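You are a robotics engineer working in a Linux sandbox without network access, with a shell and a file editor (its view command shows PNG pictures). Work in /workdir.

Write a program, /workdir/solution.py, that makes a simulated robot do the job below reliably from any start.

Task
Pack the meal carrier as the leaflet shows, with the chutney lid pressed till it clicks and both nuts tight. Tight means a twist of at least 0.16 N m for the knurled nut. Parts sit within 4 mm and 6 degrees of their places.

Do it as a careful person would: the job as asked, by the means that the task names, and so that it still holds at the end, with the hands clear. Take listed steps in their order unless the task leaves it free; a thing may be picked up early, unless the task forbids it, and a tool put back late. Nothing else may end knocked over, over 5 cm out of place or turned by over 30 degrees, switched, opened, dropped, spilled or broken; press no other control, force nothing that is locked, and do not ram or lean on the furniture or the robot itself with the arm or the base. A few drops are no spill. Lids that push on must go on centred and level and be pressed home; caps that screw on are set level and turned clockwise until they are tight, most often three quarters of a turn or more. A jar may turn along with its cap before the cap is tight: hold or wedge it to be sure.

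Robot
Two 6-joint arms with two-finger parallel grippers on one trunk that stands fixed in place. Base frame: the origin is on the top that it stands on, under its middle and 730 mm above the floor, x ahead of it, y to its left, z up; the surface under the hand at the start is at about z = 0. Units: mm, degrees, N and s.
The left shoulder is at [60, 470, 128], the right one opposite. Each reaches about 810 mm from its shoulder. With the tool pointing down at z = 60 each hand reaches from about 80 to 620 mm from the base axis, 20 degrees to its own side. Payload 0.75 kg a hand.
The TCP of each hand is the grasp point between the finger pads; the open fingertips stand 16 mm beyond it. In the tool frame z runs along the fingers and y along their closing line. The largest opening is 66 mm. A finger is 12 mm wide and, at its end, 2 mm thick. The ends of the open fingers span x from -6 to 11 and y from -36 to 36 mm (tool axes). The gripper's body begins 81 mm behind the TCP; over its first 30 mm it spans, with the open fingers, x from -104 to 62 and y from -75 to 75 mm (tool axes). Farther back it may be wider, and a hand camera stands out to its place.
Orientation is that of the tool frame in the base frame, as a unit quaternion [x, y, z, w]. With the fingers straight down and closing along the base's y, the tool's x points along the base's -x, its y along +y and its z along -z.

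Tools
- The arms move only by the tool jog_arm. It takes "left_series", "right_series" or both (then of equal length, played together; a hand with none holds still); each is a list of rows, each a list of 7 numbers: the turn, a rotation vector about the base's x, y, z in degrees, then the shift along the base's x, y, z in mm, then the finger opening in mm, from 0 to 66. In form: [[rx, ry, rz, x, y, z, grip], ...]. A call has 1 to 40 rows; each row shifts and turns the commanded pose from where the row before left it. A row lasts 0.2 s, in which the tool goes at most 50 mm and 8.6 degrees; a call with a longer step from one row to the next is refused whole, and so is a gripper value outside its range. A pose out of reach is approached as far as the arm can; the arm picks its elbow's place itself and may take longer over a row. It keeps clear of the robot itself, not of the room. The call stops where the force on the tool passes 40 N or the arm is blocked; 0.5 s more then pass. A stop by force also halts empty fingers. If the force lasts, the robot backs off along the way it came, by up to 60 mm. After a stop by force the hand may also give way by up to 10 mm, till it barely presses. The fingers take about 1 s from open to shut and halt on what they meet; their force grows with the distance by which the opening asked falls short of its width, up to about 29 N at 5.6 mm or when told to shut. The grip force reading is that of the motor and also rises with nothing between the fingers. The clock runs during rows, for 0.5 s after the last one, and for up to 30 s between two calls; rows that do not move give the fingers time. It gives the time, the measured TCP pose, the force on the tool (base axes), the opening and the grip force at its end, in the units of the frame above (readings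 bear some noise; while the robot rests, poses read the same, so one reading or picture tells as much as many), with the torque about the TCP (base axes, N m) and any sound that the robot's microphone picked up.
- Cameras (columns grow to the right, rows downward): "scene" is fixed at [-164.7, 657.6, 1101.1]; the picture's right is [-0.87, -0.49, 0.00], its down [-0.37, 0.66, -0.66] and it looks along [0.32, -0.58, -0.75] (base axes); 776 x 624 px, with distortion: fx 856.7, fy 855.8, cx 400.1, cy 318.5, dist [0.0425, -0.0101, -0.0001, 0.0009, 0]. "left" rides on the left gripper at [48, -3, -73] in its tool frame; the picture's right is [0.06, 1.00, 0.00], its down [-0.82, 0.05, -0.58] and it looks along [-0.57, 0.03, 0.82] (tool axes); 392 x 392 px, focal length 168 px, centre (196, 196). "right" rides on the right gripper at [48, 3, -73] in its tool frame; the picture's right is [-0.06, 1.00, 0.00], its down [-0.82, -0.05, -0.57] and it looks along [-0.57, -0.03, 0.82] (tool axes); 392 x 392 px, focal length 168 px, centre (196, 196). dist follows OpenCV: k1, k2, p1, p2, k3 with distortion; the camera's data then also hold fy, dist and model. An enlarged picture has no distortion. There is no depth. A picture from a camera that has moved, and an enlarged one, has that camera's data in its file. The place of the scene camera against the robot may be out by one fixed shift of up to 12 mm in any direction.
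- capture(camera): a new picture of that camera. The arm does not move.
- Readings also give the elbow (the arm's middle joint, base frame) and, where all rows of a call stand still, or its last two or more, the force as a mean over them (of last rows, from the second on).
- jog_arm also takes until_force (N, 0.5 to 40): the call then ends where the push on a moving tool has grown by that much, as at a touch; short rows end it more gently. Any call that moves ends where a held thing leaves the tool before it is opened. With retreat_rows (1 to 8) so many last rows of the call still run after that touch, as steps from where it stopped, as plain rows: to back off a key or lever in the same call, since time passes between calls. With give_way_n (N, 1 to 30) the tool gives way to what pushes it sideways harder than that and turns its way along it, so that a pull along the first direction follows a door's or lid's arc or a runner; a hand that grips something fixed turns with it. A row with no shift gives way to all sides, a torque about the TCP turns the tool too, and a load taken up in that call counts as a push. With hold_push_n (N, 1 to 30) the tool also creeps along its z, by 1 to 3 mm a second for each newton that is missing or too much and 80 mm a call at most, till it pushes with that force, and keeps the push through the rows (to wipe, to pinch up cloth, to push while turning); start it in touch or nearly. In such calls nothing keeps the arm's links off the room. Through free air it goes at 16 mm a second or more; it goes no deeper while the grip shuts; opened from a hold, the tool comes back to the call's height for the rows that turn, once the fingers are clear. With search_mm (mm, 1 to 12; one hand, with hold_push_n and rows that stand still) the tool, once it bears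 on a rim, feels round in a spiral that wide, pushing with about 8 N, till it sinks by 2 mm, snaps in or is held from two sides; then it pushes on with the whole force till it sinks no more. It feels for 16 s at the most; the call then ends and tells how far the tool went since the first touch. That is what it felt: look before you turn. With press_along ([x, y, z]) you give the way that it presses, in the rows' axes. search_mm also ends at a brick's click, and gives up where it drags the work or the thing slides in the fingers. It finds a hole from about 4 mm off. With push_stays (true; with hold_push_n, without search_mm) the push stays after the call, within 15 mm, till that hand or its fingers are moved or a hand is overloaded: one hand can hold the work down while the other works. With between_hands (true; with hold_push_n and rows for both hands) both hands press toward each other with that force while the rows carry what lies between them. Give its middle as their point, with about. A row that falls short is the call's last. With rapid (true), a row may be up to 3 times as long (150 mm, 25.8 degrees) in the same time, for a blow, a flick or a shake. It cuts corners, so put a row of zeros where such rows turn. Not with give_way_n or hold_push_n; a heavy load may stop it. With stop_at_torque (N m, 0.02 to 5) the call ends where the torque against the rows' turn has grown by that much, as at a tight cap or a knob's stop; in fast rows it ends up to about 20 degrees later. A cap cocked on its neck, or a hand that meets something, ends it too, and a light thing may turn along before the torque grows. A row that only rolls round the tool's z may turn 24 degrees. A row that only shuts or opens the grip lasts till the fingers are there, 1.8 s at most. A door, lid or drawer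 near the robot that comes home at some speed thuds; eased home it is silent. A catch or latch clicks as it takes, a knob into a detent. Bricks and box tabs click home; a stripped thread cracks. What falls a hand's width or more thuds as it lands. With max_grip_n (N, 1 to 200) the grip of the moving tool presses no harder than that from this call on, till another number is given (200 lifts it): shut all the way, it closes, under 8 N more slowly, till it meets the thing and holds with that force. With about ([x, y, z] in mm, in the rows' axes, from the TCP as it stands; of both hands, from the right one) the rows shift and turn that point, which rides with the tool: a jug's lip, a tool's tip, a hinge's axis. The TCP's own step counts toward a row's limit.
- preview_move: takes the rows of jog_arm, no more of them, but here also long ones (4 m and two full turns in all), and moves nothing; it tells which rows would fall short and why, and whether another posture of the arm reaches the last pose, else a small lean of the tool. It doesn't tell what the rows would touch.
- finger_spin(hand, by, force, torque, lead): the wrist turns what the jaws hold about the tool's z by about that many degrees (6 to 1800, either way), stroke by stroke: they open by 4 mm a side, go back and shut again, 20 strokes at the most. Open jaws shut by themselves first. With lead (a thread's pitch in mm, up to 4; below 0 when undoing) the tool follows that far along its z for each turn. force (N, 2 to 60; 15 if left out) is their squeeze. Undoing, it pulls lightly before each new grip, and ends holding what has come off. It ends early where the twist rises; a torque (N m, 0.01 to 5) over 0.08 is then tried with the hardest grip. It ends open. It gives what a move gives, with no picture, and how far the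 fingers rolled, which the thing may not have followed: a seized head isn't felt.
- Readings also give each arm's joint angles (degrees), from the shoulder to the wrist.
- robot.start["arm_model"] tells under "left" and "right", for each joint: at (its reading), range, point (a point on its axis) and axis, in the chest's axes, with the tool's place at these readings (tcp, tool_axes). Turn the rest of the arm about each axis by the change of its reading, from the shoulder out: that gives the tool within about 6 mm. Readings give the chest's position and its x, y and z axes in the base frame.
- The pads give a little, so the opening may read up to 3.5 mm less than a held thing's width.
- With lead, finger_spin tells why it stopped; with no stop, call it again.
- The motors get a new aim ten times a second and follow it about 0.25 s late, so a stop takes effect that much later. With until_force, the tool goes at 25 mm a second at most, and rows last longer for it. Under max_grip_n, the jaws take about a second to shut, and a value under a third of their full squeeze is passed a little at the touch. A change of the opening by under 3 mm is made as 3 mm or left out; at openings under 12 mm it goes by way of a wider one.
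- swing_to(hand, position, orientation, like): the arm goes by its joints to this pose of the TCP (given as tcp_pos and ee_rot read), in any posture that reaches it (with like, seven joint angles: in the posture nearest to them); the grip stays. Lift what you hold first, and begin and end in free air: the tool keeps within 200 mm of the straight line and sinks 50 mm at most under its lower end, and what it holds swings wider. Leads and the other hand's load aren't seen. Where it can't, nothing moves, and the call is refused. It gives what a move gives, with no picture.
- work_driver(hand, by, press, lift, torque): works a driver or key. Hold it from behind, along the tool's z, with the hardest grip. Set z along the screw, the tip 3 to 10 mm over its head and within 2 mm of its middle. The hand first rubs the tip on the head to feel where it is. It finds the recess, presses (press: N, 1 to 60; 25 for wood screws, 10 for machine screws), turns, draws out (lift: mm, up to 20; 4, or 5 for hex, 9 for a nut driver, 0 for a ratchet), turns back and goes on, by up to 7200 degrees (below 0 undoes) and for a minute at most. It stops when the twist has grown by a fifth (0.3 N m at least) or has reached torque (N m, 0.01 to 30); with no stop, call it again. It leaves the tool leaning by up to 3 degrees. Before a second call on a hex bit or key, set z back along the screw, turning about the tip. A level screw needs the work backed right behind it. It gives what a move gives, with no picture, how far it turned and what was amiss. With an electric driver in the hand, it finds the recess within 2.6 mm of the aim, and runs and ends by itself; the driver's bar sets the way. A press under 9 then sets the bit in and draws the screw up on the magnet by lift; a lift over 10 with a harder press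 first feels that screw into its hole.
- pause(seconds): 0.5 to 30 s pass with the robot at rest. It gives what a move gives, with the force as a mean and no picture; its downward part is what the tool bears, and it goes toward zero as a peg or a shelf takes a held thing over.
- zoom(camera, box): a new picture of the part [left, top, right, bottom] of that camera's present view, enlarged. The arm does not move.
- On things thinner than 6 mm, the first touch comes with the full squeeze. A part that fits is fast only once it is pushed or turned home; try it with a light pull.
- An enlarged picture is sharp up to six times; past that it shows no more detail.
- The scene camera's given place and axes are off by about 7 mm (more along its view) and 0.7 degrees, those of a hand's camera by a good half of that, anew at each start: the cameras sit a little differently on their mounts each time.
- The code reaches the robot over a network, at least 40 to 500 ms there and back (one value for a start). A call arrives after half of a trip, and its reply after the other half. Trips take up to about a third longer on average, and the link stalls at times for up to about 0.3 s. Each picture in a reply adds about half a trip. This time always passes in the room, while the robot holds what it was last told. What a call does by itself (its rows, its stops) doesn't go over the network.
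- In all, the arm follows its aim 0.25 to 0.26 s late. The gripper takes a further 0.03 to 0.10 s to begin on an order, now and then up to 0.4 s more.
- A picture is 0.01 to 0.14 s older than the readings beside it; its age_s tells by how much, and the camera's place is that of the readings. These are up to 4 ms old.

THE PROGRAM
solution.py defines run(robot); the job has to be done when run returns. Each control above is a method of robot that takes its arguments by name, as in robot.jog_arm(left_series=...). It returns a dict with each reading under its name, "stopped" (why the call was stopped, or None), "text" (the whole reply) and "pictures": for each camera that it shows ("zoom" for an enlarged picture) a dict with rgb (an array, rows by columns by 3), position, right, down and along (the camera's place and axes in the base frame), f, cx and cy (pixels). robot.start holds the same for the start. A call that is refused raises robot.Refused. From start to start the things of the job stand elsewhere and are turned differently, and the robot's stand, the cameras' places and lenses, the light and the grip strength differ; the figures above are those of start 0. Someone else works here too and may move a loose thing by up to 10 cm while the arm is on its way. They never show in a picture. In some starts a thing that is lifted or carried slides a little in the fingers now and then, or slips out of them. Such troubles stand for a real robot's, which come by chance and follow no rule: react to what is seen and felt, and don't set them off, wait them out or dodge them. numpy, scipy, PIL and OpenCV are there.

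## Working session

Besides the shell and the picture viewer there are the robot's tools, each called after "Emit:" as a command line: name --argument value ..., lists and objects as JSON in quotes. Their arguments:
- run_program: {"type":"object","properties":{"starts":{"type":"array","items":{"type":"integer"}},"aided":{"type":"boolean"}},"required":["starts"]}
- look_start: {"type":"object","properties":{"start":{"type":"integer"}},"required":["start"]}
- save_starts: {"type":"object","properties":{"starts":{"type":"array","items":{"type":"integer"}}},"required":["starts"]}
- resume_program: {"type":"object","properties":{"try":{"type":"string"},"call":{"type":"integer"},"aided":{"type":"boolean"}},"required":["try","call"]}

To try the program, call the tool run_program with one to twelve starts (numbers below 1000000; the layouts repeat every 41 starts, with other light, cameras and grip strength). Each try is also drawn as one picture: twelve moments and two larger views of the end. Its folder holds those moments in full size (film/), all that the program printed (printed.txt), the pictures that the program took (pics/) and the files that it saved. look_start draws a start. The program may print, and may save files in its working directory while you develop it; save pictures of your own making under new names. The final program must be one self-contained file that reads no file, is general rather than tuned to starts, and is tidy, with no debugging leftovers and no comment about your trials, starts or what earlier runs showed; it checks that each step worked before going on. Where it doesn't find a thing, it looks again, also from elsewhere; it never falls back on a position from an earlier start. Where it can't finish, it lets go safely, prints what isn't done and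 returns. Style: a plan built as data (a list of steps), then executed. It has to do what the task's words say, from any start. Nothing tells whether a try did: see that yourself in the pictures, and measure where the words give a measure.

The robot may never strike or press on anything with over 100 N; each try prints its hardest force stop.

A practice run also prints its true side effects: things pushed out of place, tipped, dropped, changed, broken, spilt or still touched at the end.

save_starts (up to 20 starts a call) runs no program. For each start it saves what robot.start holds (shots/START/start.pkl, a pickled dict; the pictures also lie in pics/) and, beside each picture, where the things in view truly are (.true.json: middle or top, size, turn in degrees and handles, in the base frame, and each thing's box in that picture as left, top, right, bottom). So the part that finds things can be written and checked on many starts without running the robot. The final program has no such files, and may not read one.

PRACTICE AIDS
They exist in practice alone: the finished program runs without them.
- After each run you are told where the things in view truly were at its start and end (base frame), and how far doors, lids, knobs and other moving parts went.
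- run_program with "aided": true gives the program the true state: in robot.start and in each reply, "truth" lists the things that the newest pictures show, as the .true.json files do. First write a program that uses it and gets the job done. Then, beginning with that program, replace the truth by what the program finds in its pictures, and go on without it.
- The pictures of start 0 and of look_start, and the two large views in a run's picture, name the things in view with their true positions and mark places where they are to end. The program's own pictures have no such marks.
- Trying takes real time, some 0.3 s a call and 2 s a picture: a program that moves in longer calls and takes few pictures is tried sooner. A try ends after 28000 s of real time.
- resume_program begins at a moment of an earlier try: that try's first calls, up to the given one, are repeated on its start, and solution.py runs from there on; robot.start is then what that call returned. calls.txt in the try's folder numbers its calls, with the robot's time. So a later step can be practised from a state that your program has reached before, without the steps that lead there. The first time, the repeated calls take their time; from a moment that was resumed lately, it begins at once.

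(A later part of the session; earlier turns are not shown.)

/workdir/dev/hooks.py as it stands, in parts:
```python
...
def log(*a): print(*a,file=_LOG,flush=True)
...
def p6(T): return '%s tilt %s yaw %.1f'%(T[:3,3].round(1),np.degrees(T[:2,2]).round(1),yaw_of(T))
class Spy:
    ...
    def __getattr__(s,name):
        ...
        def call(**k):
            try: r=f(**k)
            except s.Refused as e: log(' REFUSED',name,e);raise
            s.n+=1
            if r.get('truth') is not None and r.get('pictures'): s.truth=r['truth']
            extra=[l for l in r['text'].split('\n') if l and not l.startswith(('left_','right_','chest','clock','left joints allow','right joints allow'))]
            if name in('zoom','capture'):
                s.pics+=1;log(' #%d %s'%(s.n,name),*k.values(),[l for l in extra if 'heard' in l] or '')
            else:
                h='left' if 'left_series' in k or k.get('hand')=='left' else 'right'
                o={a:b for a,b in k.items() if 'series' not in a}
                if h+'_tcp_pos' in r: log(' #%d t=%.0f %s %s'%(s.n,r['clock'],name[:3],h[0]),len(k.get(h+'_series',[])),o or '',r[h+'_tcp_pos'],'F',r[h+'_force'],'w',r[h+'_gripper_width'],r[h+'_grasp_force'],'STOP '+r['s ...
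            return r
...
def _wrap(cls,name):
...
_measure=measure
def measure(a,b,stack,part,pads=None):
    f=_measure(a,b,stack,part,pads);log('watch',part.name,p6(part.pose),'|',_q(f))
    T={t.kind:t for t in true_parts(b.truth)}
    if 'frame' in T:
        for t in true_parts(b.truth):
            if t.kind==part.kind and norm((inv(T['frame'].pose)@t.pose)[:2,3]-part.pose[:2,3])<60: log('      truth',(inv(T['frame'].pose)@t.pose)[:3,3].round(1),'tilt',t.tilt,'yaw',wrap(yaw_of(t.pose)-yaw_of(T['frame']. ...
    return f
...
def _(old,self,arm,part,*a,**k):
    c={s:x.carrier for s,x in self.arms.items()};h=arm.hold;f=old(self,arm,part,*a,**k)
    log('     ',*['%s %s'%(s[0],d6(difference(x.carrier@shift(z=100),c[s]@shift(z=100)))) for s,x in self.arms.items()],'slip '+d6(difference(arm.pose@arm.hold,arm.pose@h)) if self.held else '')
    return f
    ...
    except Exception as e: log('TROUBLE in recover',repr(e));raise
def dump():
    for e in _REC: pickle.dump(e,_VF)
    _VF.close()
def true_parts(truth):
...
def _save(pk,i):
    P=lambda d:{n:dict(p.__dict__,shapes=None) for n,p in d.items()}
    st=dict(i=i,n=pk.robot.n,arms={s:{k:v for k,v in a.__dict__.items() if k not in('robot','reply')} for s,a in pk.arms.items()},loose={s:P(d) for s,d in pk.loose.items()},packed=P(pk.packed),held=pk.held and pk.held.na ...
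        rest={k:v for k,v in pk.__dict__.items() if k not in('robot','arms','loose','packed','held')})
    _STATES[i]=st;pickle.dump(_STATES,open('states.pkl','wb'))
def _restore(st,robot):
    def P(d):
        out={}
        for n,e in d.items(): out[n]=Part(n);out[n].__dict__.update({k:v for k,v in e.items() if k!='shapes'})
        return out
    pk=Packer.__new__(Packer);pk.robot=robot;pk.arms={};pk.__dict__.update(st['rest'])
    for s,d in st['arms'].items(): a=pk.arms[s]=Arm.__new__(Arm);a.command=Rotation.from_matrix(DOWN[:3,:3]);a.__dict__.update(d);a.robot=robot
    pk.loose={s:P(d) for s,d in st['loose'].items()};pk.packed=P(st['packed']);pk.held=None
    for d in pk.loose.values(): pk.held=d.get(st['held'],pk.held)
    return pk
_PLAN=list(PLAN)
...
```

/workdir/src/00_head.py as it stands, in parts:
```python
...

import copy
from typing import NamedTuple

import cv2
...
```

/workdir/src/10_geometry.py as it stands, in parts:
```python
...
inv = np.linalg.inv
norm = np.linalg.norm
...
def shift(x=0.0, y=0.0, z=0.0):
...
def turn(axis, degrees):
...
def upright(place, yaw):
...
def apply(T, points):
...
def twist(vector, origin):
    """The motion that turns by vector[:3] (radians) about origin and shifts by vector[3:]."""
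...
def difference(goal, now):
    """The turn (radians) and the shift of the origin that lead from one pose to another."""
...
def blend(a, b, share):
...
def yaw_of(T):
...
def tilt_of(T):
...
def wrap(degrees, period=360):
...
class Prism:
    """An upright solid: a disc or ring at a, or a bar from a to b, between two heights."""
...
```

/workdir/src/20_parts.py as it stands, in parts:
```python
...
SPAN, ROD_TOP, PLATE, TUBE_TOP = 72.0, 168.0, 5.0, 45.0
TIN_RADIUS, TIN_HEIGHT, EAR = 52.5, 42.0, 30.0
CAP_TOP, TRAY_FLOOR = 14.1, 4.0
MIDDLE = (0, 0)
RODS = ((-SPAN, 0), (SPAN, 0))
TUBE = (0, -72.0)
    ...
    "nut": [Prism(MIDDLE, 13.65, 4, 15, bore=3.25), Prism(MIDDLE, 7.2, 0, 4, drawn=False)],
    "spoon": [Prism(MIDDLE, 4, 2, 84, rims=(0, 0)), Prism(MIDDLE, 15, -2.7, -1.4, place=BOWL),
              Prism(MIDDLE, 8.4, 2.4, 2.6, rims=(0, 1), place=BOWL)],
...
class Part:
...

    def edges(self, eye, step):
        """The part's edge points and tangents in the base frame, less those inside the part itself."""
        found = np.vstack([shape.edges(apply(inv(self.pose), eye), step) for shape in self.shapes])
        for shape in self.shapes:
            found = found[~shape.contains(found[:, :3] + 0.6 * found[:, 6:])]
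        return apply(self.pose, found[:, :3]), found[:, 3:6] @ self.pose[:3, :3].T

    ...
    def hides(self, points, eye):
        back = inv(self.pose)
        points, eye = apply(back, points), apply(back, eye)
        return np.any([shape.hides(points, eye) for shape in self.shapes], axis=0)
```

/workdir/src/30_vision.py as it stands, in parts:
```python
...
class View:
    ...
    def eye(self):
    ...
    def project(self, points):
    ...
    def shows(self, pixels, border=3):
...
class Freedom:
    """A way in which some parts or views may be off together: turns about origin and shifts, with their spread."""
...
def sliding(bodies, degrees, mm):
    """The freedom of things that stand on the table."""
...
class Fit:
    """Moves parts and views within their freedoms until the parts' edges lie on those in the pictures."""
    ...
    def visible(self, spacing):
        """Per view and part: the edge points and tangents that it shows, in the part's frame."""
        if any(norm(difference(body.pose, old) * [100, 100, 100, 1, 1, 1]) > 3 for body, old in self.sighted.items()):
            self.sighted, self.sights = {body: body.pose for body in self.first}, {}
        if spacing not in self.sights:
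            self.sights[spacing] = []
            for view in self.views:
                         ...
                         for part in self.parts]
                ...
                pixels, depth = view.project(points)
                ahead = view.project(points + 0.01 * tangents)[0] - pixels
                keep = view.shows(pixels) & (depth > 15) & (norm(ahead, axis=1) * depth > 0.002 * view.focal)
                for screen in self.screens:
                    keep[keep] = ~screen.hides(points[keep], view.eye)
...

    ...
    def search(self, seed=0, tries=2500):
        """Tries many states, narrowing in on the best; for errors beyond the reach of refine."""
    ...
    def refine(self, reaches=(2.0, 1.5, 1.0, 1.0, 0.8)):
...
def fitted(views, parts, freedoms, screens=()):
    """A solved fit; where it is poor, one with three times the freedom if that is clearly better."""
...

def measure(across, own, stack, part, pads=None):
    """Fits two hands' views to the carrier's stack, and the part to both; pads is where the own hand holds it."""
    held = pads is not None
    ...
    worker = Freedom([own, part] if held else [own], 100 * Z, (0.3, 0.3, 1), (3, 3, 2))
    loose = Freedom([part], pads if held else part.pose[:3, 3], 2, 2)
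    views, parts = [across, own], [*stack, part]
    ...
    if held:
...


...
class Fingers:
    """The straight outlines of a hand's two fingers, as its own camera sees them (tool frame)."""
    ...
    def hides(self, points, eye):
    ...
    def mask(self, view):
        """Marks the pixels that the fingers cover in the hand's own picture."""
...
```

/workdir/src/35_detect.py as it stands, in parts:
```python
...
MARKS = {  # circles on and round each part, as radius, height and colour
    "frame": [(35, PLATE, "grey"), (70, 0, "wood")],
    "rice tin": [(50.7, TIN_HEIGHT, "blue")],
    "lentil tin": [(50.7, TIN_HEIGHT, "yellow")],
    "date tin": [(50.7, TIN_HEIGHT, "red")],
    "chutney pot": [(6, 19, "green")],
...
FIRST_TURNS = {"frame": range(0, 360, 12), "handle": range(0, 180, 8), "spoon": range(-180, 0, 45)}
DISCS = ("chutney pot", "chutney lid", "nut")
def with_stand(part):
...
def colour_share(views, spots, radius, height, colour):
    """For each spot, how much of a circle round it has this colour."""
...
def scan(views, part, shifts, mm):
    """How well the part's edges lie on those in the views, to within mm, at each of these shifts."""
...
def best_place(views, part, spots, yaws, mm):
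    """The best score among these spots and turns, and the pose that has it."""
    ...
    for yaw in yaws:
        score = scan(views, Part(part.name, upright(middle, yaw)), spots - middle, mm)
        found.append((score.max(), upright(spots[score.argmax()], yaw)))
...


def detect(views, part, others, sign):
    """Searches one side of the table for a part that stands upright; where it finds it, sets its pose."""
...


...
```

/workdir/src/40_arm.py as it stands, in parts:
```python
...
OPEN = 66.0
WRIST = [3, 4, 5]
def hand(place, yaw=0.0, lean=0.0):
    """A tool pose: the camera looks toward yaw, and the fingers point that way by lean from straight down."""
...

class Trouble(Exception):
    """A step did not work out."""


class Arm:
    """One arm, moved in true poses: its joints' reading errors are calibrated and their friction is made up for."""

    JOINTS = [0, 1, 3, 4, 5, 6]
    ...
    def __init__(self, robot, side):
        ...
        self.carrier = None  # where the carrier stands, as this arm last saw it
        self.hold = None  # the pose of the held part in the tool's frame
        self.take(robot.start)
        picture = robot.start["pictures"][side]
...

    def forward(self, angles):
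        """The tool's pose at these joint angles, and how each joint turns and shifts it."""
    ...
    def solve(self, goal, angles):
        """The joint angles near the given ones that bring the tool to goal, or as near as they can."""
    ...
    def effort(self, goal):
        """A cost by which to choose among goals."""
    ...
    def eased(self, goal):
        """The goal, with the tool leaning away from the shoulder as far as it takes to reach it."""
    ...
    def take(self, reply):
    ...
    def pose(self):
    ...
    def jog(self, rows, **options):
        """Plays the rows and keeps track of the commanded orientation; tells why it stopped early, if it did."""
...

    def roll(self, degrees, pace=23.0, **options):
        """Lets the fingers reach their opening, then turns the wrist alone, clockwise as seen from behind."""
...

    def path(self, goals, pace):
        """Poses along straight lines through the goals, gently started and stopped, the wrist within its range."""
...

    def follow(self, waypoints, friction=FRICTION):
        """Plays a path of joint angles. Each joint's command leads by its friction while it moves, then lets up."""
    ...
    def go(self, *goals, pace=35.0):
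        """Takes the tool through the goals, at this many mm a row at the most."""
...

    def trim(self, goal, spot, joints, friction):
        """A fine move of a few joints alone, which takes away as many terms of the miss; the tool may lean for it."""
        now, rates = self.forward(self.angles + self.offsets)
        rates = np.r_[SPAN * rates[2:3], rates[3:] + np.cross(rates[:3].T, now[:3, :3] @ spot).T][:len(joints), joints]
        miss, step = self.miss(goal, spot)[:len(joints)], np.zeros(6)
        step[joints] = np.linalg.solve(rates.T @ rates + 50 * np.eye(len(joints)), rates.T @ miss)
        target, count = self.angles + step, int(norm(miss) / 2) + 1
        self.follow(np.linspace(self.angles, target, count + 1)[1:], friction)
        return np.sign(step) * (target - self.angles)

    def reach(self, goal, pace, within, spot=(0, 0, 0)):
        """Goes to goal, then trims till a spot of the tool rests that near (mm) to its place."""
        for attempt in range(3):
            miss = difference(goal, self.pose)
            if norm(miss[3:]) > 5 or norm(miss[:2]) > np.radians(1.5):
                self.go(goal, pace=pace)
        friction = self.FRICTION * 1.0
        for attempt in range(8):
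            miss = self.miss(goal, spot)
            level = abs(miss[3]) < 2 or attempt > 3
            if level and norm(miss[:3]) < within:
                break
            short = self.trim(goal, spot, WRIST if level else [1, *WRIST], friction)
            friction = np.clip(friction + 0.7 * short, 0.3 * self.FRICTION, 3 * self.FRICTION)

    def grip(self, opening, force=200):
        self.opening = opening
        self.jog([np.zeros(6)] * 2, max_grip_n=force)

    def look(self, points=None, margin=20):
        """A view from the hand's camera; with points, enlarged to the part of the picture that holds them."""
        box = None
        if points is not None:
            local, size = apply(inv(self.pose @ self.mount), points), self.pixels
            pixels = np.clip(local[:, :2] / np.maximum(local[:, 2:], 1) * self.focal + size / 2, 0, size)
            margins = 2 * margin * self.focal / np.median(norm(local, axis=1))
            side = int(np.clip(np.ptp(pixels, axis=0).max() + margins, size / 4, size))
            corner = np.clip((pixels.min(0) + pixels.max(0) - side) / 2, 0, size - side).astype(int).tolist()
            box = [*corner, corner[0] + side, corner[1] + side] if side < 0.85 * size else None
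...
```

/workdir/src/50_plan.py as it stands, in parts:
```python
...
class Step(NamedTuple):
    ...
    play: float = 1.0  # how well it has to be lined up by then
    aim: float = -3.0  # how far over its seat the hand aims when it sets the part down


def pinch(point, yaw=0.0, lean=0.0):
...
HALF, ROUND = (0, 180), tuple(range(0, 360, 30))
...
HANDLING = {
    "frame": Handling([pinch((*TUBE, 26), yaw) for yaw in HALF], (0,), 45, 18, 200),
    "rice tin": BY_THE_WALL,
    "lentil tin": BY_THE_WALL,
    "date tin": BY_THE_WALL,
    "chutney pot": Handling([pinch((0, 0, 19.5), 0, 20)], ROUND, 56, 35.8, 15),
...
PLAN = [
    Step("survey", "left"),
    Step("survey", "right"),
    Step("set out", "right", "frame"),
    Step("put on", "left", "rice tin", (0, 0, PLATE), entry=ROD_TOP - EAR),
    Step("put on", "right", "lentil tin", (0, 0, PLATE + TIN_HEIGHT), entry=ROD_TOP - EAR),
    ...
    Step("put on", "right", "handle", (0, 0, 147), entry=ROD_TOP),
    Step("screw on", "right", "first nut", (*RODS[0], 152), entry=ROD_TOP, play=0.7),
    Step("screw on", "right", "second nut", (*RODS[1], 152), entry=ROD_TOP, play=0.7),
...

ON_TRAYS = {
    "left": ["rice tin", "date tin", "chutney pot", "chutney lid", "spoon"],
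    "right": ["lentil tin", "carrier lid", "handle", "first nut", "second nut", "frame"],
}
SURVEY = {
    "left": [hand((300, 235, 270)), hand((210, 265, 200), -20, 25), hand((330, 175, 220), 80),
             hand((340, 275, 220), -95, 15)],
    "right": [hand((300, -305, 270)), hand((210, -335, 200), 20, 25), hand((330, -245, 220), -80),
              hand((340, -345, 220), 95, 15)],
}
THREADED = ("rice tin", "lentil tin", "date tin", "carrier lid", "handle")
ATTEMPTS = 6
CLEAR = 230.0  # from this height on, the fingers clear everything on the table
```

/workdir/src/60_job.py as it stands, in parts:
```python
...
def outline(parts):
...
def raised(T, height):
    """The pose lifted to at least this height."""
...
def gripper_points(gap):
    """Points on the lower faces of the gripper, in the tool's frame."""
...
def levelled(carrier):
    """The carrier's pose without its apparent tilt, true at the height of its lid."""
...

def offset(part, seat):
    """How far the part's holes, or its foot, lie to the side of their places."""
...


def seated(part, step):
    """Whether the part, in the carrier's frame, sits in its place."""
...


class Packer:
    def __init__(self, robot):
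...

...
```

View /tmp/m.png

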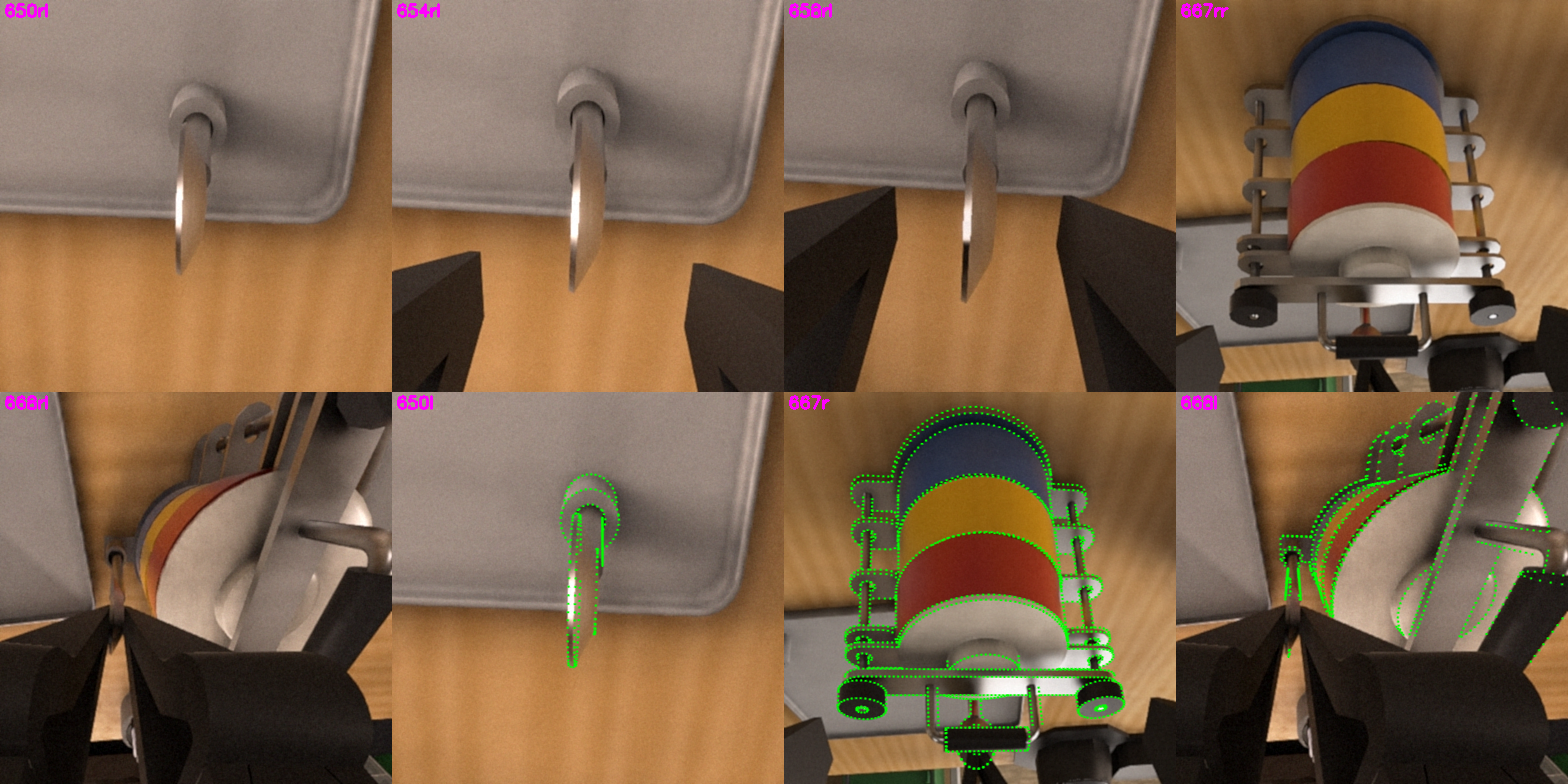

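```bash
cd /workdir && python - <<'E'
import re
def sub(f,a,b,n=1):
    s=open(f).read();assert s.count(a)>=1,(f,a);open(f,'w').write(s.replace(a,b) if n==0 else s.replace(a,b,n))
sub('src/00_head.py','import copy\n','import copy\nfrom contextlib import suppress\n')
# ---- arm
f='src/40_arm.py'
sub(f,'''            angles, lead = ahead, np.clip(lead + 20 * (ahead - angles) * friction / self.FRICTION, -friction, friction) \\
                if friction is not self.FRICTION else np.clip(lead + 3.5 * (ahead - angles), -friction, friction)
''','''            angles, lead = ahead, np.clip(lead + 3.5 * (ahead - angles), -friction, friction)
''')
s=open(f).read();a=s.index('    def trim(');b=s.index('    def grip(')
s=s[:a]+'''    def trim(self, goal, spot, joints, friction):
        """A fine move of a few joints alone, which takes away as many terms of the miss; the tool may lean for it."""
        now, rates = self.forward(self.angles + self.offsets)
        rates = np.r_[SPAN * rates[2:3], rates[3:] + np.cross(rates[:3].T, now[:3, :3] @ spot).T][:len(joints), joints]
        miss, step = self.miss(goal, spot)[:len(joints)], np.zeros(6)
        step[joints] = np.linalg.solve(rates.T @ rates + 50 * np.eye(len(joints)), rates.T @ miss)
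        self.follow(np.linspace(self.angles, self.angles + step, int(norm(miss) / 2) + 2)[1:], friction)

    def reach(self, goal, pace, within, spot=(0, 0, 0)):
        """Goes to goal, then trims till a spot of the tool rests that near (mm) to its place."""
        for _ in range(3):
            miss = difference(goal, self.pose)
            if norm(miss[3:]) > 5 or norm(miss[:2]) > np.radians(1.5) or abs(miss[2]) > np.radians(8):
                self.go(goal, pace=pace)
        friction = 0.8 * self.FRICTION
        for attempt in range(7):
            miss = self.miss(goal, spot)
            level = abs(miss[3]) < 2 or attempt > 2
            if level and norm(miss[:3]) < within:
                break
            self.trim(goal, spot, WRIST if level else [1, *WRIST], friction)
            if norm(self.miss(goal, spot) - miss) < 0.3 * norm(miss[:3] if level else miss):
                friction = np.minimum(1.4 * friction, 2.5 * self.FRICTION)

    def sink(self, goal, pace):
        """Goes straight down to the height of goal, keeping what was trimmed."""
        self.go(shift(z=goal[2, 3] - self.pose[2, 3]) @ self.pose, pace=pace)

    def placing(self, seat, height):
        """The tool pose that has the held part at this height over a seat of the carrier."""
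        return self.carrier @ shift(z=height - seat[2, 3]) @ seat @ inv(self.hold)

    def torque(self):
        """The torque on the resting tool about the vertical, as a mean of several readings."""
        replies = [self.reply] + [self.take(self.robot.pause(seconds=0.5)) for _ in range(2)]
        return np.mean([reply[self.side + "_ft_torque"][2] for reply in replies])

'''+s[b:]
a=s.index('    def roll(');b=s.index('    def path(')
s=s[:a]+'''    def renew_command(self):
        """Commands the present pose afresh, so that the commanded orientation is known exactly."""
        position, orientation, angles = (self.reply[f"{self.side}_{key}"] for key in ("tcp_pos", "ee_rot", "joint angles"))
        with suppress(self.robot.Refused):
            self.take(self.robot.swing_to(hand=self.side, position=position, orientation=orientation, like=angles))
            self.command, self.slack = Rotation.from_quat(orientation), np.zeros(6)

    def roll(self, degrees, pace=23.0, **options):
        """Lets the fingers reach their opening, then turns the wrist alone, clockwise as seen from behind."""
        count = int(abs(degrees) / pace) + 1
        row = np.r_[self.command.apply(Z) * degrees / count, 0, 0, 0]
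        return self.jog([np.zeros(6)] + [row] * count, **options)

    def roll_to(self, yaw, pace=23.0, **options):
        return self.roll(wrap(yaw_of(self.pose) + 180 - yaw), pace, **options)

'''+s[b:]
s=s.replace('''        self.hold = None  # the pose of the held part in the tool's frame
''','''        self.held = self.hold = self.source = None  # the held part, its pose in the tool's frame, where it was taken
''')
s=s.replace('''class Trouble(Exception):
    """A step did not work out."""
''','''class Trouble(Exception):
    """A step did not work out."""


class Lost(Trouble):
    """A part is not where it was expected."""
''')
open(f,'w').write(s)
# ---- parts, vision
sub('src/20_parts.py','Prism(MIDDLE, 4, 2, 84, rims=(0, 0))','Prism(MIDDLE, 4, 3, 84, rims=(1, 0))')
sub('src/20_parts.py','''    def edges(self, eye, step):''','''    def at(self, place):
        twin = copy.copy(self)
        twin.pose = place
        return twin

    def edges(self, eye, step):''')
sub('src/20_parts.py','''        return np.any([shape.hides(points, eye) for shape in self.shapes], axis=0)
''','''        return np.any([shape.hides(points, eye) for shape in self.shapes], axis=0)

    def covers(self, points, margin):
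        """Which points lie under or over the part, or within margin of that."""
        return np.any([shape.covers(apply(inv(self.pose), points)[:, :2], -margin) for shape in self.shapes], axis=0)


def merged(parts):
    """Parts in the carrier's frame, as one."""
    whole = Part("frame")
    whole.shapes = []
    for part in parts:
        for shape in map(copy.copy, part.shapes):
            shape.place, shape.unplace = part.pose @ shape.place, inv(part.pose @ shape.place)
            whole.shapes.append(shape)
    return whole
''')
f='src/30_vision.py'
sub(f,'''                ahead = view.project(points + 0.01 * tangents)[0] - pixels
                keep = view.shows(pixels) & (depth > 15) & (norm(ahead, axis=1) * depth > 0.002 * view.focal)
''','''                length = norm(view.project(points + 0.01 * tangents)[0] - pixels, axis=1) * depth / (0.01 * view.focal)
                thinned = np.diff(np.cumsum(np.clip(1.6 * length, 0, 1)) // 1, prepend=0) > 0
                keep = view.shows(pixels) & (depth > 15) & (length > 0.2) & thinned
''')
sub(f,'''def measure(across, own, stack, part, pads=None):
    """Fits two hands' views to the carrier's stack, and the part to both; pads is where the own hand holds it."""''','''def measure(across, own, stack, part, pads, leeway):
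    """Fits two hands' views to the carrier's stack, and the part to both; pads is where the own hand holds it."""''')
sub(f,'part.pose[:3, 3], 2, 2)','part.pose[:3, 3], leeway, leeway)')
f='src/35_detect.py'
sub(f,"scan(views, Part(part.name, upright(middle, yaw)), spots - middle, mm)","scan(views, part.at(upright(middle, yaw)), spots - middle, mm)")
s=open(f).read();a=s.index('def detect(')
s=s[:a]+'''def search(views, part, spots, yaws, others):
    """Looks for an upright part at these spots and turns; where it finds it, sets its pose."""
    cells = np.unique(spots // 70, axis=0, return_inverse=True)[1].ravel()
    found = sorted((best_place(views, part, spots[cells == cell], yaws, 3) for cell in set(cells)), key=lambda f: -f[0])
    nearby, best = np.mgrid[-4:5:2, -4:5:2, 0:1].reshape(3, -1).T, 0.0
    for score, place in [entry for entry in found[:3] if entry[0] > 0.6 * found[0][0]]:
        if part.kind not in DISCS:
            turns = yaw_of(place) + np.arange(-12, 13, 3) if part.kind == "frame" else range(-180, 0, 3)
            place = best_place(views, part, place[:3, 3] + nearby, turns, 2)[1]
        group = with_stand(part.at(place))
        quality = Fit(views, group, [sliding(group, 2, 2)], others).solve(1).quality()
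        if quality > max(best + 0.05, 0.45):
            best, part.pose = quality, group[0].pose
    return best > 0


def detect(views, part, others, sign):
    """Searches the free room on one side of the table for a part, where the colours allow it."""
    x, y = np.mgrid[90:530:4, -130:500:4].reshape(2, -1)
    spots = np.c_[x, sign * y, np.full(len(x), 0 if part.kind == "frame" else TRAY_FLOOR)]
    for other in others:
        spots = spots[~other.covers(spots, 8)]
    for mark in MARKS[part.kind]:
        spots = spots[colour_share(views, spots, *mark) > 0.4]
        if not len(spots):
            return False
    return search(views, part, spots, FIRST_TURNS.get(part.kind, [0]), others)


'''
open(f,'w').write(s)
# ---- plan
f='src/50_plan.py'
sub(f,'''    aim: float = -3.0  # how far over its seat the hand aims when it sets the part down
''','''    aim: float = -3.0  # how far over its seat the hand aims when it sets the part down
    carry: float = ROD_TOP + 14  # its height on the way
''')
s=open(f).read();a=s.index('    Step("screw on", "right", "first nut"');b=s.index(']\n\nON_TRAYS')
s=s[:a]+'''    Step("put on", "right", "first nut", (*RODS[0], 159), entry=ROD_TOP, play=0.7),
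    Step("screw down", "right", "first nut", (*RODS[0], 152)),
    Step("put on", "right", "second nut", (*RODS[1], 159), entry=ROD_TOP, play=0.7),
    Step("screw down", "right", "second nut", (*RODS[1], 152)),
    Step("put on", "left", "spoon", (*TUBE, PLATE), (0,), entry=TUBE_TOP, play=1.8, aim=6, carry=60),
'''+s[b:]
s=s.replace('Step("set out", "right", "frame"),','Step("set out", "right", "frame", carry=25),')
s=s.replace('''ATTEMPTS = 6
''','''LANDMARKS = ("rice tin", "lentil tin", "date tin", "carrier lid", *DISCS)  # kinds that one picture shows surely
ATTEMPTS = 6
IN_SIGHT = 115.0  # from this height on, the stack does not hide a part from the other hand's camera
TIGHT = 0.25  # N m as read: the 0.16 that are asked for, the wrist's friction and a margin
''')
open(f,'w').write(s)
E
cat > /tmp/newjob.py <<'E'
class Packer:
    def __init__(self, robot):
        self.robot = robot
        self.arms = {side: Arm(robot, side) for side in ("left", "right")}
        self.loose = {"left": {}, "right": {}}  # parts by name, in the base frame as each arm sees it
        self.packed = {}  # parts by name, in the carrier's frame

    def other(self, arm):
        return self.arms["left" if arm.side == "right" else "right"]

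    # -- seeing

    def neighbours(self, arm, part):
        """The other parts, in the base frame as this arm sees it."""
        return [each for each in self.loose[arm.side].values() if each is not part] + \
               [each.at(arm.carrier @ each.pose) for name, each in self.packed.items() if name != part.name]

    def locate(self, arm, part):
        """Corrects a loose part's pose from a close look; tells whether it is there."""
        before, group = part.pose, with_stand(part)
        view = arm.look(part.outline())
        freedoms = [Freedom(group, part.pose[:3, 3], (0.3, 0.3, 4), (4, 4, 1.5))]
        if part.kind == "spoon":
            freedoms.append(Freedom([part], apply(part.pose, 15 * Z), (1, 1, 0)))
        if fitted([view], group, freedoms, self.neighbours(arm, part)).quality() < 0.42:
            part.pose = before
            return False
        if tilt_of(part.pose) < 1 and part.kind != "spoon":
            part.pose = upright(part.pose[:3, 3], yaw_of(part.pose))
        return True

    def seek(self, arm, part):
        """Looks for a part that is not where it was, from there and from elsewhere."""
        arm.opening, views, others = OPEN, [], self.neighbours(arm, part)
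        for post in [arm.eased(raised(arm.pose, CLEAR)), *SURVEY[arm.side]]:
            self.travel(arm, post)
            views.append(arm.look())
            if detect(views, part, others, arm.sign) and detect([arm.look(part.outline(), 30)], part, others, arm.sign):
                return
        raise Trouble(f"the {part.name} was not found")

    def seek_carrier(self, arm):
        """Looks for the carrier round its last place, with an arm that is at its post."""
        stack, old = merged(self.packed.values()), levelled(arm.carrier)
        spots = old[:3, 3] + np.mgrid[-120:121:4, -120:121:4, 0:1].reshape(3, -1).T
        if search([arm.look()], stack, spots, yaw_of(old) + np.arange(-36, 37, 12), []):
            for each in self.arms.values():
                each.carrier = stack.pose @ inv(old) @ each.carrier
            self.travel(arm, self.post(arm))

    def watch(self, arm, part):
        """Measures with both hands' cameras where the carrier stands; gives the part as it lies in its frame."""
        stack, both = [each for name, each in self.packed.items() if name != part.name], (self.other(arm), arm)
        seen = part.at(inv(arm.carrier) @ (arm.pose @ arm.hold if arm.held else part.pose))
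        views = [each.look(apply(each.carrier, outline([*stack, seen])), 12) for each in both]
        for each, view in zip(both, views):
            view.pose = inv(levelled(each.carrier)) @ view.pose
        tool, pads = views[1].pose @ inv(arm.mount), None
        Fingers(arm.width, tool).mask(views[0])
        if arm.held:
            seen.pose, pads = tool @ arm.hold, apply(tool, 12 * Z)
        hidden = arm.held and part.kind == "spoon" and seen.pose[2, 3] < IN_SIGHT - 25
        fit = measure(*views, stack, seen, pads, 0.6 if hidden else 2)
        if fit.quality(view=views[0]) < 0.4:
            self.seek_carrier(both[0])
            raise Trouble("the carrier is not where it was")
        for each, view in zip(both, views):
            each.carrier = each.pose @ each.mount @ inv(view.pose)
        if fit.quality(seen) < 0.4:
            raise Lost(f"the {part.name} is not where it was expected")
        part.pose = arm.carrier @ seen.pose
        if arm.held:
            arm.hold = inv(arm.pose) @ part.pose
        return seen

    # -- moving about

    def post(self, arm):
        """Where an idle hand watches the carrier from."""
        x, y = (225, -40) if arm.carrier is None else arm.carrier[:2, 3]
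        return arm.eased(hand((x, y + 160 * arm.sign, 270), -90 * arm.sign, 40))

    def travel(self, arm, goal):
        """Takes the empty hand to goal, over the top of everything."""
        if norm(difference(goal, arm.pose)[3:5]) < 25:
            return arm.go(goal)
        arm.go(*[arm.eased(raised(end, CLEAR)) for end in (arm.pose, goal) if end[2, 3] < CLEAR - 10], goal)

    def withdraw(self, arm, rise=25):
        """Draws the hand straight up off the carrier and takes it to its post."""
        if arm.pose[2, 3] < CLEAR:
            arm.go(shift(z=rise) @ arm.pose, pace=10)
        arm.opening = OPEN
        self.travel(arm, self.post(arm))

    def choose_grip(self, arm, part, seats):
        """The grip with the most room, for the joints and round the gripper, both here and at one of the seats."""
        way = HANDLING[part.kind]
        obstacles = outline(self.neighbours(arm, part))

        def crowding(goal):
            gaps = apply(goal, gripper_points(way.gap))[:, None] - obstacles
            gaps[..., 2] = np.maximum(gaps[..., 2], 0)
            return max(0, 1 - norm(gaps, axis=2).min(initial=15) / 15)

        def cost(grip, degrees):
            goal = part.pose @ turn(Z, degrees) @ grip
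            return max(arm.effort(goal), arm.effort(shift(z=60) @ goal)) + crowding(goal) + at_seat[id(grip)]

        at_seat = {id(grip): min(arm.effort(seat @ grip) for seat in seats) for grip in way.grips}
        grip, degrees = min(((grip, degrees) for grip in way.grips for degrees in way.turns), key=lambda c: cost(*c))
        part.pose = part.pose @ turn(Z, degrees)
        return grip

    # -- handling

    def holds(self, arm, part):
        return abs(arm.width - HANDLING[part.kind].width) < (1.6 if "tin" in part.kind else 2.5)

    def approach(self, arm, part, seats):
        """Brings the open fingers round the part, looking on the way; tells whether it stayed in its place."""
        grip = self.choose_grip(arm, part, seats)
        arm.opening = OPEN
        self.travel(arm, arm.eased(raised(shift(z=60) @ part.pose @ grip, 200 if part.kind == "frame" else 150)))
        if not self.locate(arm, part):
            return False
        arm.opening = HANDLING[part.kind].gap
        for rise, leeway in ((35, 8), (0, 4)):
            goal = shift(z=rise) @ part.pose @ grip
            arm.reach(goal, 20 if rise else 10, 2 if rise else 1.2)
            if not self.locate(arm, part) or norm(difference(shift(z=rise) @ part.pose @ grip, goal)[3:]) > leeway:
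                arm.go(shift(z=45 - rise) @ arm.pose, pace=10)
                return False
        arm.reach(part.pose @ grip, 10, 1.2)
        return True

    def fetch(self, arm, part, seats):
        """Picks the part up, holding it so that it can go to one of the seats (base frame)."""
        way = HANDLING[part.kind]
        for _ in range(4):
            if self.approach(arm, part, seats):
                arm.source, arm.hold = arm.pose, inv(arm.pose) @ part.pose
                arm.grip(0, way.force)
                if self.holds(arm, part):
                    arm.held = part
                    return
                arm.grip(way.gap)
                arm.go(shift(z=45) @ arm.pose, pace=10)
            self.seek(arm, part)
        raise Trouble(f"the {part.name} could not be picked up")

    def release(self, arm):
        """Opens the fingers just clear of the held part."""
        part, arm.held = arm.held, None
        arm.grip(HANDLING[part.kind].width + 9)

    def centre(self, arm, seat, height, within):
        """Brings the held part to this height, with its holes, or its foot, over their places."""
        arm.reach(arm.placing(seat, height), 8, within, apply(arm.hold, guides(arm.held).mean(0)))

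    def line_up(self, arm, step, part):
        """Fetches the part and brings it just over its entry; gives the seat that it is to go to."""
        seats, over = [upright(step.seat, degrees) for degrees in step.turns], max(step.carry, IN_SIGHT)
        if not arm.held:
            self.fetch(arm, part, [arm.carrier @ raised(seat, over) for seat in seats])
        seat = min(seats, key=lambda seat: arm.effort(arm.placing(seat, over)))
        height = arm.placing(seat, step.carry)[2, 3]
        arm.go(raised(arm.pose, min(arm.pose[2, 3] + 35, height)), pace=10)
        arm.go(raised(arm.pose, height), arm.placing(seat, over), pace=25)
        self.watch(arm, part)
        arm.go(arm.placing(seat, step.entry + 14), pace=15)
        for attempt in range(6):
            self.centre(arm, seat, step.entry + 5.5, 0.6 * step.play)
            if offset(self.watch(arm, part), seat) < step.play * (1 + attempt / 8):
                return seat
        raise Trouble(f"the {part.name} could not be lined up")

    def lower(self, arm, seat, height, pace):
        """Slides the held part down to this height; where it catches, eases it back, centres it and tries again."""
        for _ in range(4):
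            arm.sink(arm.placing(seat, height), pace)
            seen = self.watch(arm, arm.held).pose
            if seen[2, 3] < height + 5 and tilt_of(seen) < 4.5:
                return self.centre(arm, seat, seen[2, 3], 1.2)
            self.centre(arm, seat, seen[2, 3] + 6 + SPAN * np.radians(tilt_of(seen)), 0.6)
        raise Trouble(f"the {arm.held.name} caught on something")

    def accept(self, arm, step, part):
        """Takes the open hand away and looks whether the part sits in its place; if so, counts it as packed."""
        self.withdraw(arm)
        seen = self.watch(arm, part)
        if seated(seen, step):
            self.packed[step.part] = seen
            self.loose[arm.side].pop(step.part, None)
        return seated(seen, step)

    def wind(self, arm, yaw, strokes, pace, torque):
        """Turns a nut in strokes of 120 degrees from this yaw, with a light grip; tells whether it came up snug."""
        for _ in range(strokes):
            arm.opening = 0
            snug = arm.roll_to(yaw - 120, pace, max_grip_n=12, stop_at_torque=torque)
            arm.opening = 36
            arm.roll_to(yaw, max_grip_n=200)
            if snug:
                return True
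        return False

    def tighten(self, arm):
        """Turns a snug nut on in small steps with the hardest grip; gives the highest twist that was reached."""
        arm.grip(0)
        width, highest = arm.width, 0.0
        for _ in range(14):
            arm.roll(3)
            torque = arm.torque()
            highest = max(highest, torque)
            if torque > TIGHT or torque < highest - 0.06 or arm.width < width - 0.8:
                break
        arm.grip(36)
        return highest

    # -- the actions of the plan

    def survey(self, arm, step):
        """Finds the parts on the arm's side, and calibrates the arm on them."""
        def calibrate():
            found = [*parts.values()]
            freedoms = [Freedom([view], view.eye, 3, 6) for view in views] + [sliding([part], 5, 3) for part in found]
            Fit(views, found, freedoms).refine()
            arm.calibrate(views, found)

        views, parts = [], self.loose[arm.side]
        for post in SURVEY[arm.side]:
            arm.go(post)
            views.append(arm.look())
            if parts:
                fitted(views[-1:], [*parts.values()], [Freedom(views[-1:], arm.pose[:3, 3], 2.5, 5)])
            for part in [Part(name) for name in ON_TRAYS[arm.side] if name not in parts]:
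                if part.kind in LANDMARKS and detect(views[-1:], part, [*parts.values()], arm.sign):
                    parts[part.name] = part
            if parts:
                calibrate()
        for name in ON_TRAYS[arm.side]:
            part = parts.get(name, Part(name))
            if not detect(views, part, self.neighbours(arm, part), arm.sign):
                self.seek(arm, part)
            parts[name] = part
        calibrate()

    def set_out(self, arm, step):
        """Stands the frame between the trays, where both hands reach all of it."""
        frame = self.loose[arm.side][step.part]
        self.travel(self.other(arm), self.post(self.other(arm)))
        low = 105 + max(part.pose[1, 3] for part in self.loose["right"].values() if part is not frame)
        high = min(part.pose[1, 3] for part in self.loose["left"].values()) - 138
        place = upright((225, np.clip(-40, low, high) if low < high else (low + high) / 2, 0), 180)
        if not arm.held:
            self.fetch(arm, frame, [place])
        ends = [upright((*end[:2, 3], step.carry), yaw_of(end)) for end in (arm.pose @ arm.hold, place)]
        arm.go(*[blend(*ends, share) @ inv(arm.hold) for share in (0, 0.5, 1)], pace=20)
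        arm.reach(shift(z=8) @ place @ inv(arm.hold), 10, 3)
        arm.go(shift(z=-3) @ place @ inv(arm.hold), pace=5)
        frame.pose = upright((*(arm.pose @ arm.hold)[:2, 3], 0), yaw_of(arm.pose @ arm.hold))
        self.release(arm)
        self.withdraw(arm, 70)
        for each in self.arms.values():
            seen = frame.at(frame.pose)
            freedom = Freedom([seen], frame.pose[:3, 3], (0, 0, 2), (7, 7, 2))
            if fitted([each.look(seen.outline(), 30)], [seen], [freedom]).quality() < 0.45:
                raise Trouble("the frame does not stand where it was put")
            each.carrier = seen.pose
        self.packed[step.part] = frame.at(np.eye(4))
        del self.loose[arm.side][step.part]

    def put_on(self, arm, step):
        """Threads a part onto the rods, or sets it into its ring, pot or tube."""
        part = self.loose[arm.side][step.part]
        seat = self.line_up(arm, step, part)
        floor = step.seat[2] + max(step.aim, 0)
        inside = max(step.entry - 12, floor + 4)
        self.lower(arm, seat, inside, 5)
        for height in np.linspace(inside, floor + 4, int((inside - floor + 32) / 40) + 1)[1:]:
            self.lower(arm, seat, height, 8)
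        arm.sink(arm.placing(seat, step.seat[2] + step.aim), 4)
        seen = self.watch(arm, part)
        if seen.pose[2, 3] > floor + 4:
            raise Trouble(f"the {part.name} did not go down to its place")
        self.release(arm)
        part.pose = shift(z=step.seat[2] - seen.pose[2, 3]) @ part.pose
        if not self.accept(arm, step, part):
            raise Trouble(f"the {part.name} does not sit in its place")

    def press(self, arm, step):
        """Presses the lid home with the shut fingertips, harder each time till it has clicked."""
        lid = Part(step.part, arm.carrier @ self.packed[step.part].pose)

        def goal(rise):
            return hand(lid.pose[:3, 3] + (CAP_TOP + 16 + rise) * Z, yaw_of(arm.carrier)) @ shift(x=-3.5)

        arm.opening = 0
        self.travel(arm, goal(20))
        self.watch(arm, lid)
        arm.reach(goal(3), 8, 1, (0, 0, 16))
        for force in (15, 22, 30):
            arm.jog([np.zeros(6)] * 10, hold_push_n=force)
            clicked = any("snap" in each.heard for each in self.arms.values())
            if clicked:
                break
        if not (self.accept(arm, step, lid) and (clicked or self.packed[step.part].pose[2, 3] < step.seat[2] + 0.8)):
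            raise Trouble(f"the {step.part} did not click home")

    def screw_down(self, arm, step):
        """Runs a nut down its thread, slowly at the end, and tightens it against the measured twist."""
        nut = Part(step.part, arm.carrier @ self.packed[step.part].pose)

        def goal(yaw, rise=0):
            return hand(nut.pose[:3, 3] + (19.5 + rise) * Z, yaw)

        yaw = min((yaw_of(arm.carrier) + 60 + half for half in HALF),
                  key=lambda start: max(arm.effort(goal(start)), arm.effort(goal(start - 120))))
        arm.renew_command()
        arm.opening = 40
        self.travel(arm, goal(yaw, 25))
        self.watch(arm, nut)
        arm.reach(goal(yaw, 14), 8, 1.5)
        snug, needed = False, TIGHT
        for _ in range(16):
            gap = self.watch(arm, nut).pose[2, 3] - step.seat[2]
            snug = snug and gap < 1.8
            arm.reach(goal(yaw) @ shift(x=-2.5 * snug), 5, 0.8, (0, 0, 10))
            if snug:
                torque, needed = self.tighten(arm), max(needed - 0.015, 0.2)
                if torque > needed and self.accept(arm, step, nut):
                    return
                snug = torque > 0.12
            elif gap > 1.6:
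                snug = self.wind(arm, yaw, int(min((gap - 1.2) / 0.39, 6)), 23, 0.15)
            else:
                snug = self.wind(arm, yaw, 4, 6, 0.08)
        raise Trouble(f"the {step.part} did not get tight")

    # -- carrying out the plan

    def clear_hand(self, arm):
        """Opens fingers that hold nothing loose and lifts them off whatever they are at."""
        if arm.held:
            arm.held.pose = arm.pose @ arm.hold
            self.release(arm)
        elif arm.opening == 0:
            arm.grip(min(arm.width + 9, OPEN))
        if arm.pose[2, 3] < CLEAR:
            arm.go(shift(z=40) @ arm.pose, pace=10)

    def recover(self, arm, step):
        """After a mishap, clears the hand and finds a part that it has lost; tells whether the step is done even so."""
        if arm.held and self.holds(arm, arm.held):
            return False
        self.clear_hand(arm)
        part = self.loose[arm.side].get(step.part)
        if part is None:
            return False
        last = inv(arm.carrier) @ part.pose if self.packed else None
        if self.packed and norm(last[:2, 3] - step.seat[:2]) < 25:
            for guess in (upright(step.seat, yaw_of(last)), last):
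                part.pose = arm.carrier @ guess
                with suppress(Lost):
                    return self.accept(arm, step, part)
        self.seek(arm, part)
        return False

    def perform(self, step):
        """Does one step of the plan, trying again after a mishap; tells whether it is done."""
        arm, action = self.arms[step.side], getattr(self, step.action.replace(" ", "_"))
        for attempt in range(ATTEMPTS):
            try:
                if not (attempt and self.recover(arm, step)):
                    action(arm, step)
                return True
            except (Trouble, self.robot.Refused) as error:
                print(f"{step.action} {step.part}: {error}")
        return False

    def let_go(self, step):
        """Puts back what the hand still holds, and takes the hand clear."""
        arm = self.arms[step.side]
        with suppress(Trouble, self.robot.Refused):
            if arm.held and self.holds(arm, arm.held):
                height = arm.source[2, 3] + step.carry
                arm.go(raised(arm.pose, height), raised(arm.source, height), arm.source, pace=15)
        with suppress(Trouble, self.robot.Refused):
            self.clear_hand(arm)


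def run(robot):
    packer = Packer(robot)
    for index, step in enumerate(PLAN):
        if not packer.perform(step):
            packer.let_go(step)
            print("Not done:", "; ".join(f"{each.action} {each.part}" for each in PLAN[index:]))
            return
    print("The meal carrier is packed.")
E
python - <<'E'
s=open('/workdir/src/60_job.py').read();s=s[:s.index('class Packer:')]+open('/tmp/newjob.py').read()
a=s.index('def offset(');b=s.index('def seated(')
s=s[:a]+'''def guides(part):
    """The points of a part that have to meet their places: its two holes, or else its foot."""
    return np.array([(*rod, EAR * ("tin" in part.kind)) for rod in RODS] if part.kind in THREADED else [(0, 0, 0)])


def offset(part, seat):
    """How far the part's guides lie to the side of their places."""
    return norm((apply(part.pose, guides(part)) - apply(seat, guides(part)))[:, :2], axis=1).max()


'''+s[b:]
open('/workdir/src/60_job.py','w').write(s)
s=open('/workdir/dev/hooks.py').read()
s=s.replace("def measure(a,b,stack,part,pads=None):\n    f=_measure(a,b,stack,part,pads)","def measure(a,b,stack,part,*r):\n    f=_measure(a,b,stack,part,*r)")
s=s.replace("if self.held else ''","if arm.held else ''")
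s=s.replace("if k not in('robot','reply')}","if k not in('robot','reply','held')}").replace(",held=pk.held and pk.held.name,",",held={s:a.held and a.held.name for s,a in pk.arms.items()},")
s=s.replace(""";pk.held=None
    for d in pk.loose.values(): pk.held=d.get(st['held'],pk.held)
""","""
    for s,a in pk.arms.items(): a.held=pk.loose[s].get(st['held'][s]);a.reply=robot.start
""")
s=s.replace("def dump():","""_detect=detect
def detect(views,part,others,sign):
    t=time.process_time();r=_detect(views,part,others,sign)
    c=[x for v in views for x in true_parts(v.truth) if x.kind==part.kind]
    b=min(c,key=lambda x:norm(x.pose[:3,3]-part.pose[:3,3])) if r and c else None
    log('detect',part.name,len(views),r,'%.1fs'%(time.process_time()-t),p6(part.pose) if r else '','err %s %.0f'%((part.pose-b.pose)[:2,3].round(),wrap(yaw_of(part.pose)-yaw_of(b.pose),180)) if b else '');return r
@_wrap(Arm,'torque')
def _(old,self):
    t=old(self);log('torque %.3f'%t,'yaw %.1f'%yaw_of(self.pose),'w',self.width);return t
@_wrap(Arm,'reach')
def _(old,self,goal,pace,within,spot=(0,0,0)):
    n=self.robot.n;old(self,goal,pace,within,spot);log('reach',self.robot.n-n,'calls within',round(within,2),'miss',self.miss(goal,spot).round(1),'lean %.1f'%np.degrees(norm(difference(goal,self.pose)[:2])))
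def dump():""")
s=s.replace("r[h+'_ft_torque'] if o else '')","r[h+'_ft_torque'] if o else '')")
s=s.replace("h='left' if 'left_series' in k or k.get('hand')=='left' else 'right'","h='left' if 'left_series' in k or k.get('hand')=='left' else 'right'")
open('/workdir/dev/hooks.py','w').write(s)
E
./build.sh dev && echo ok; awk 'length>120{print FILENAME": "FNR}' src/*.py
```

```text
ok
src/40_arm.py: 116
src/40_arm.py: 239
```

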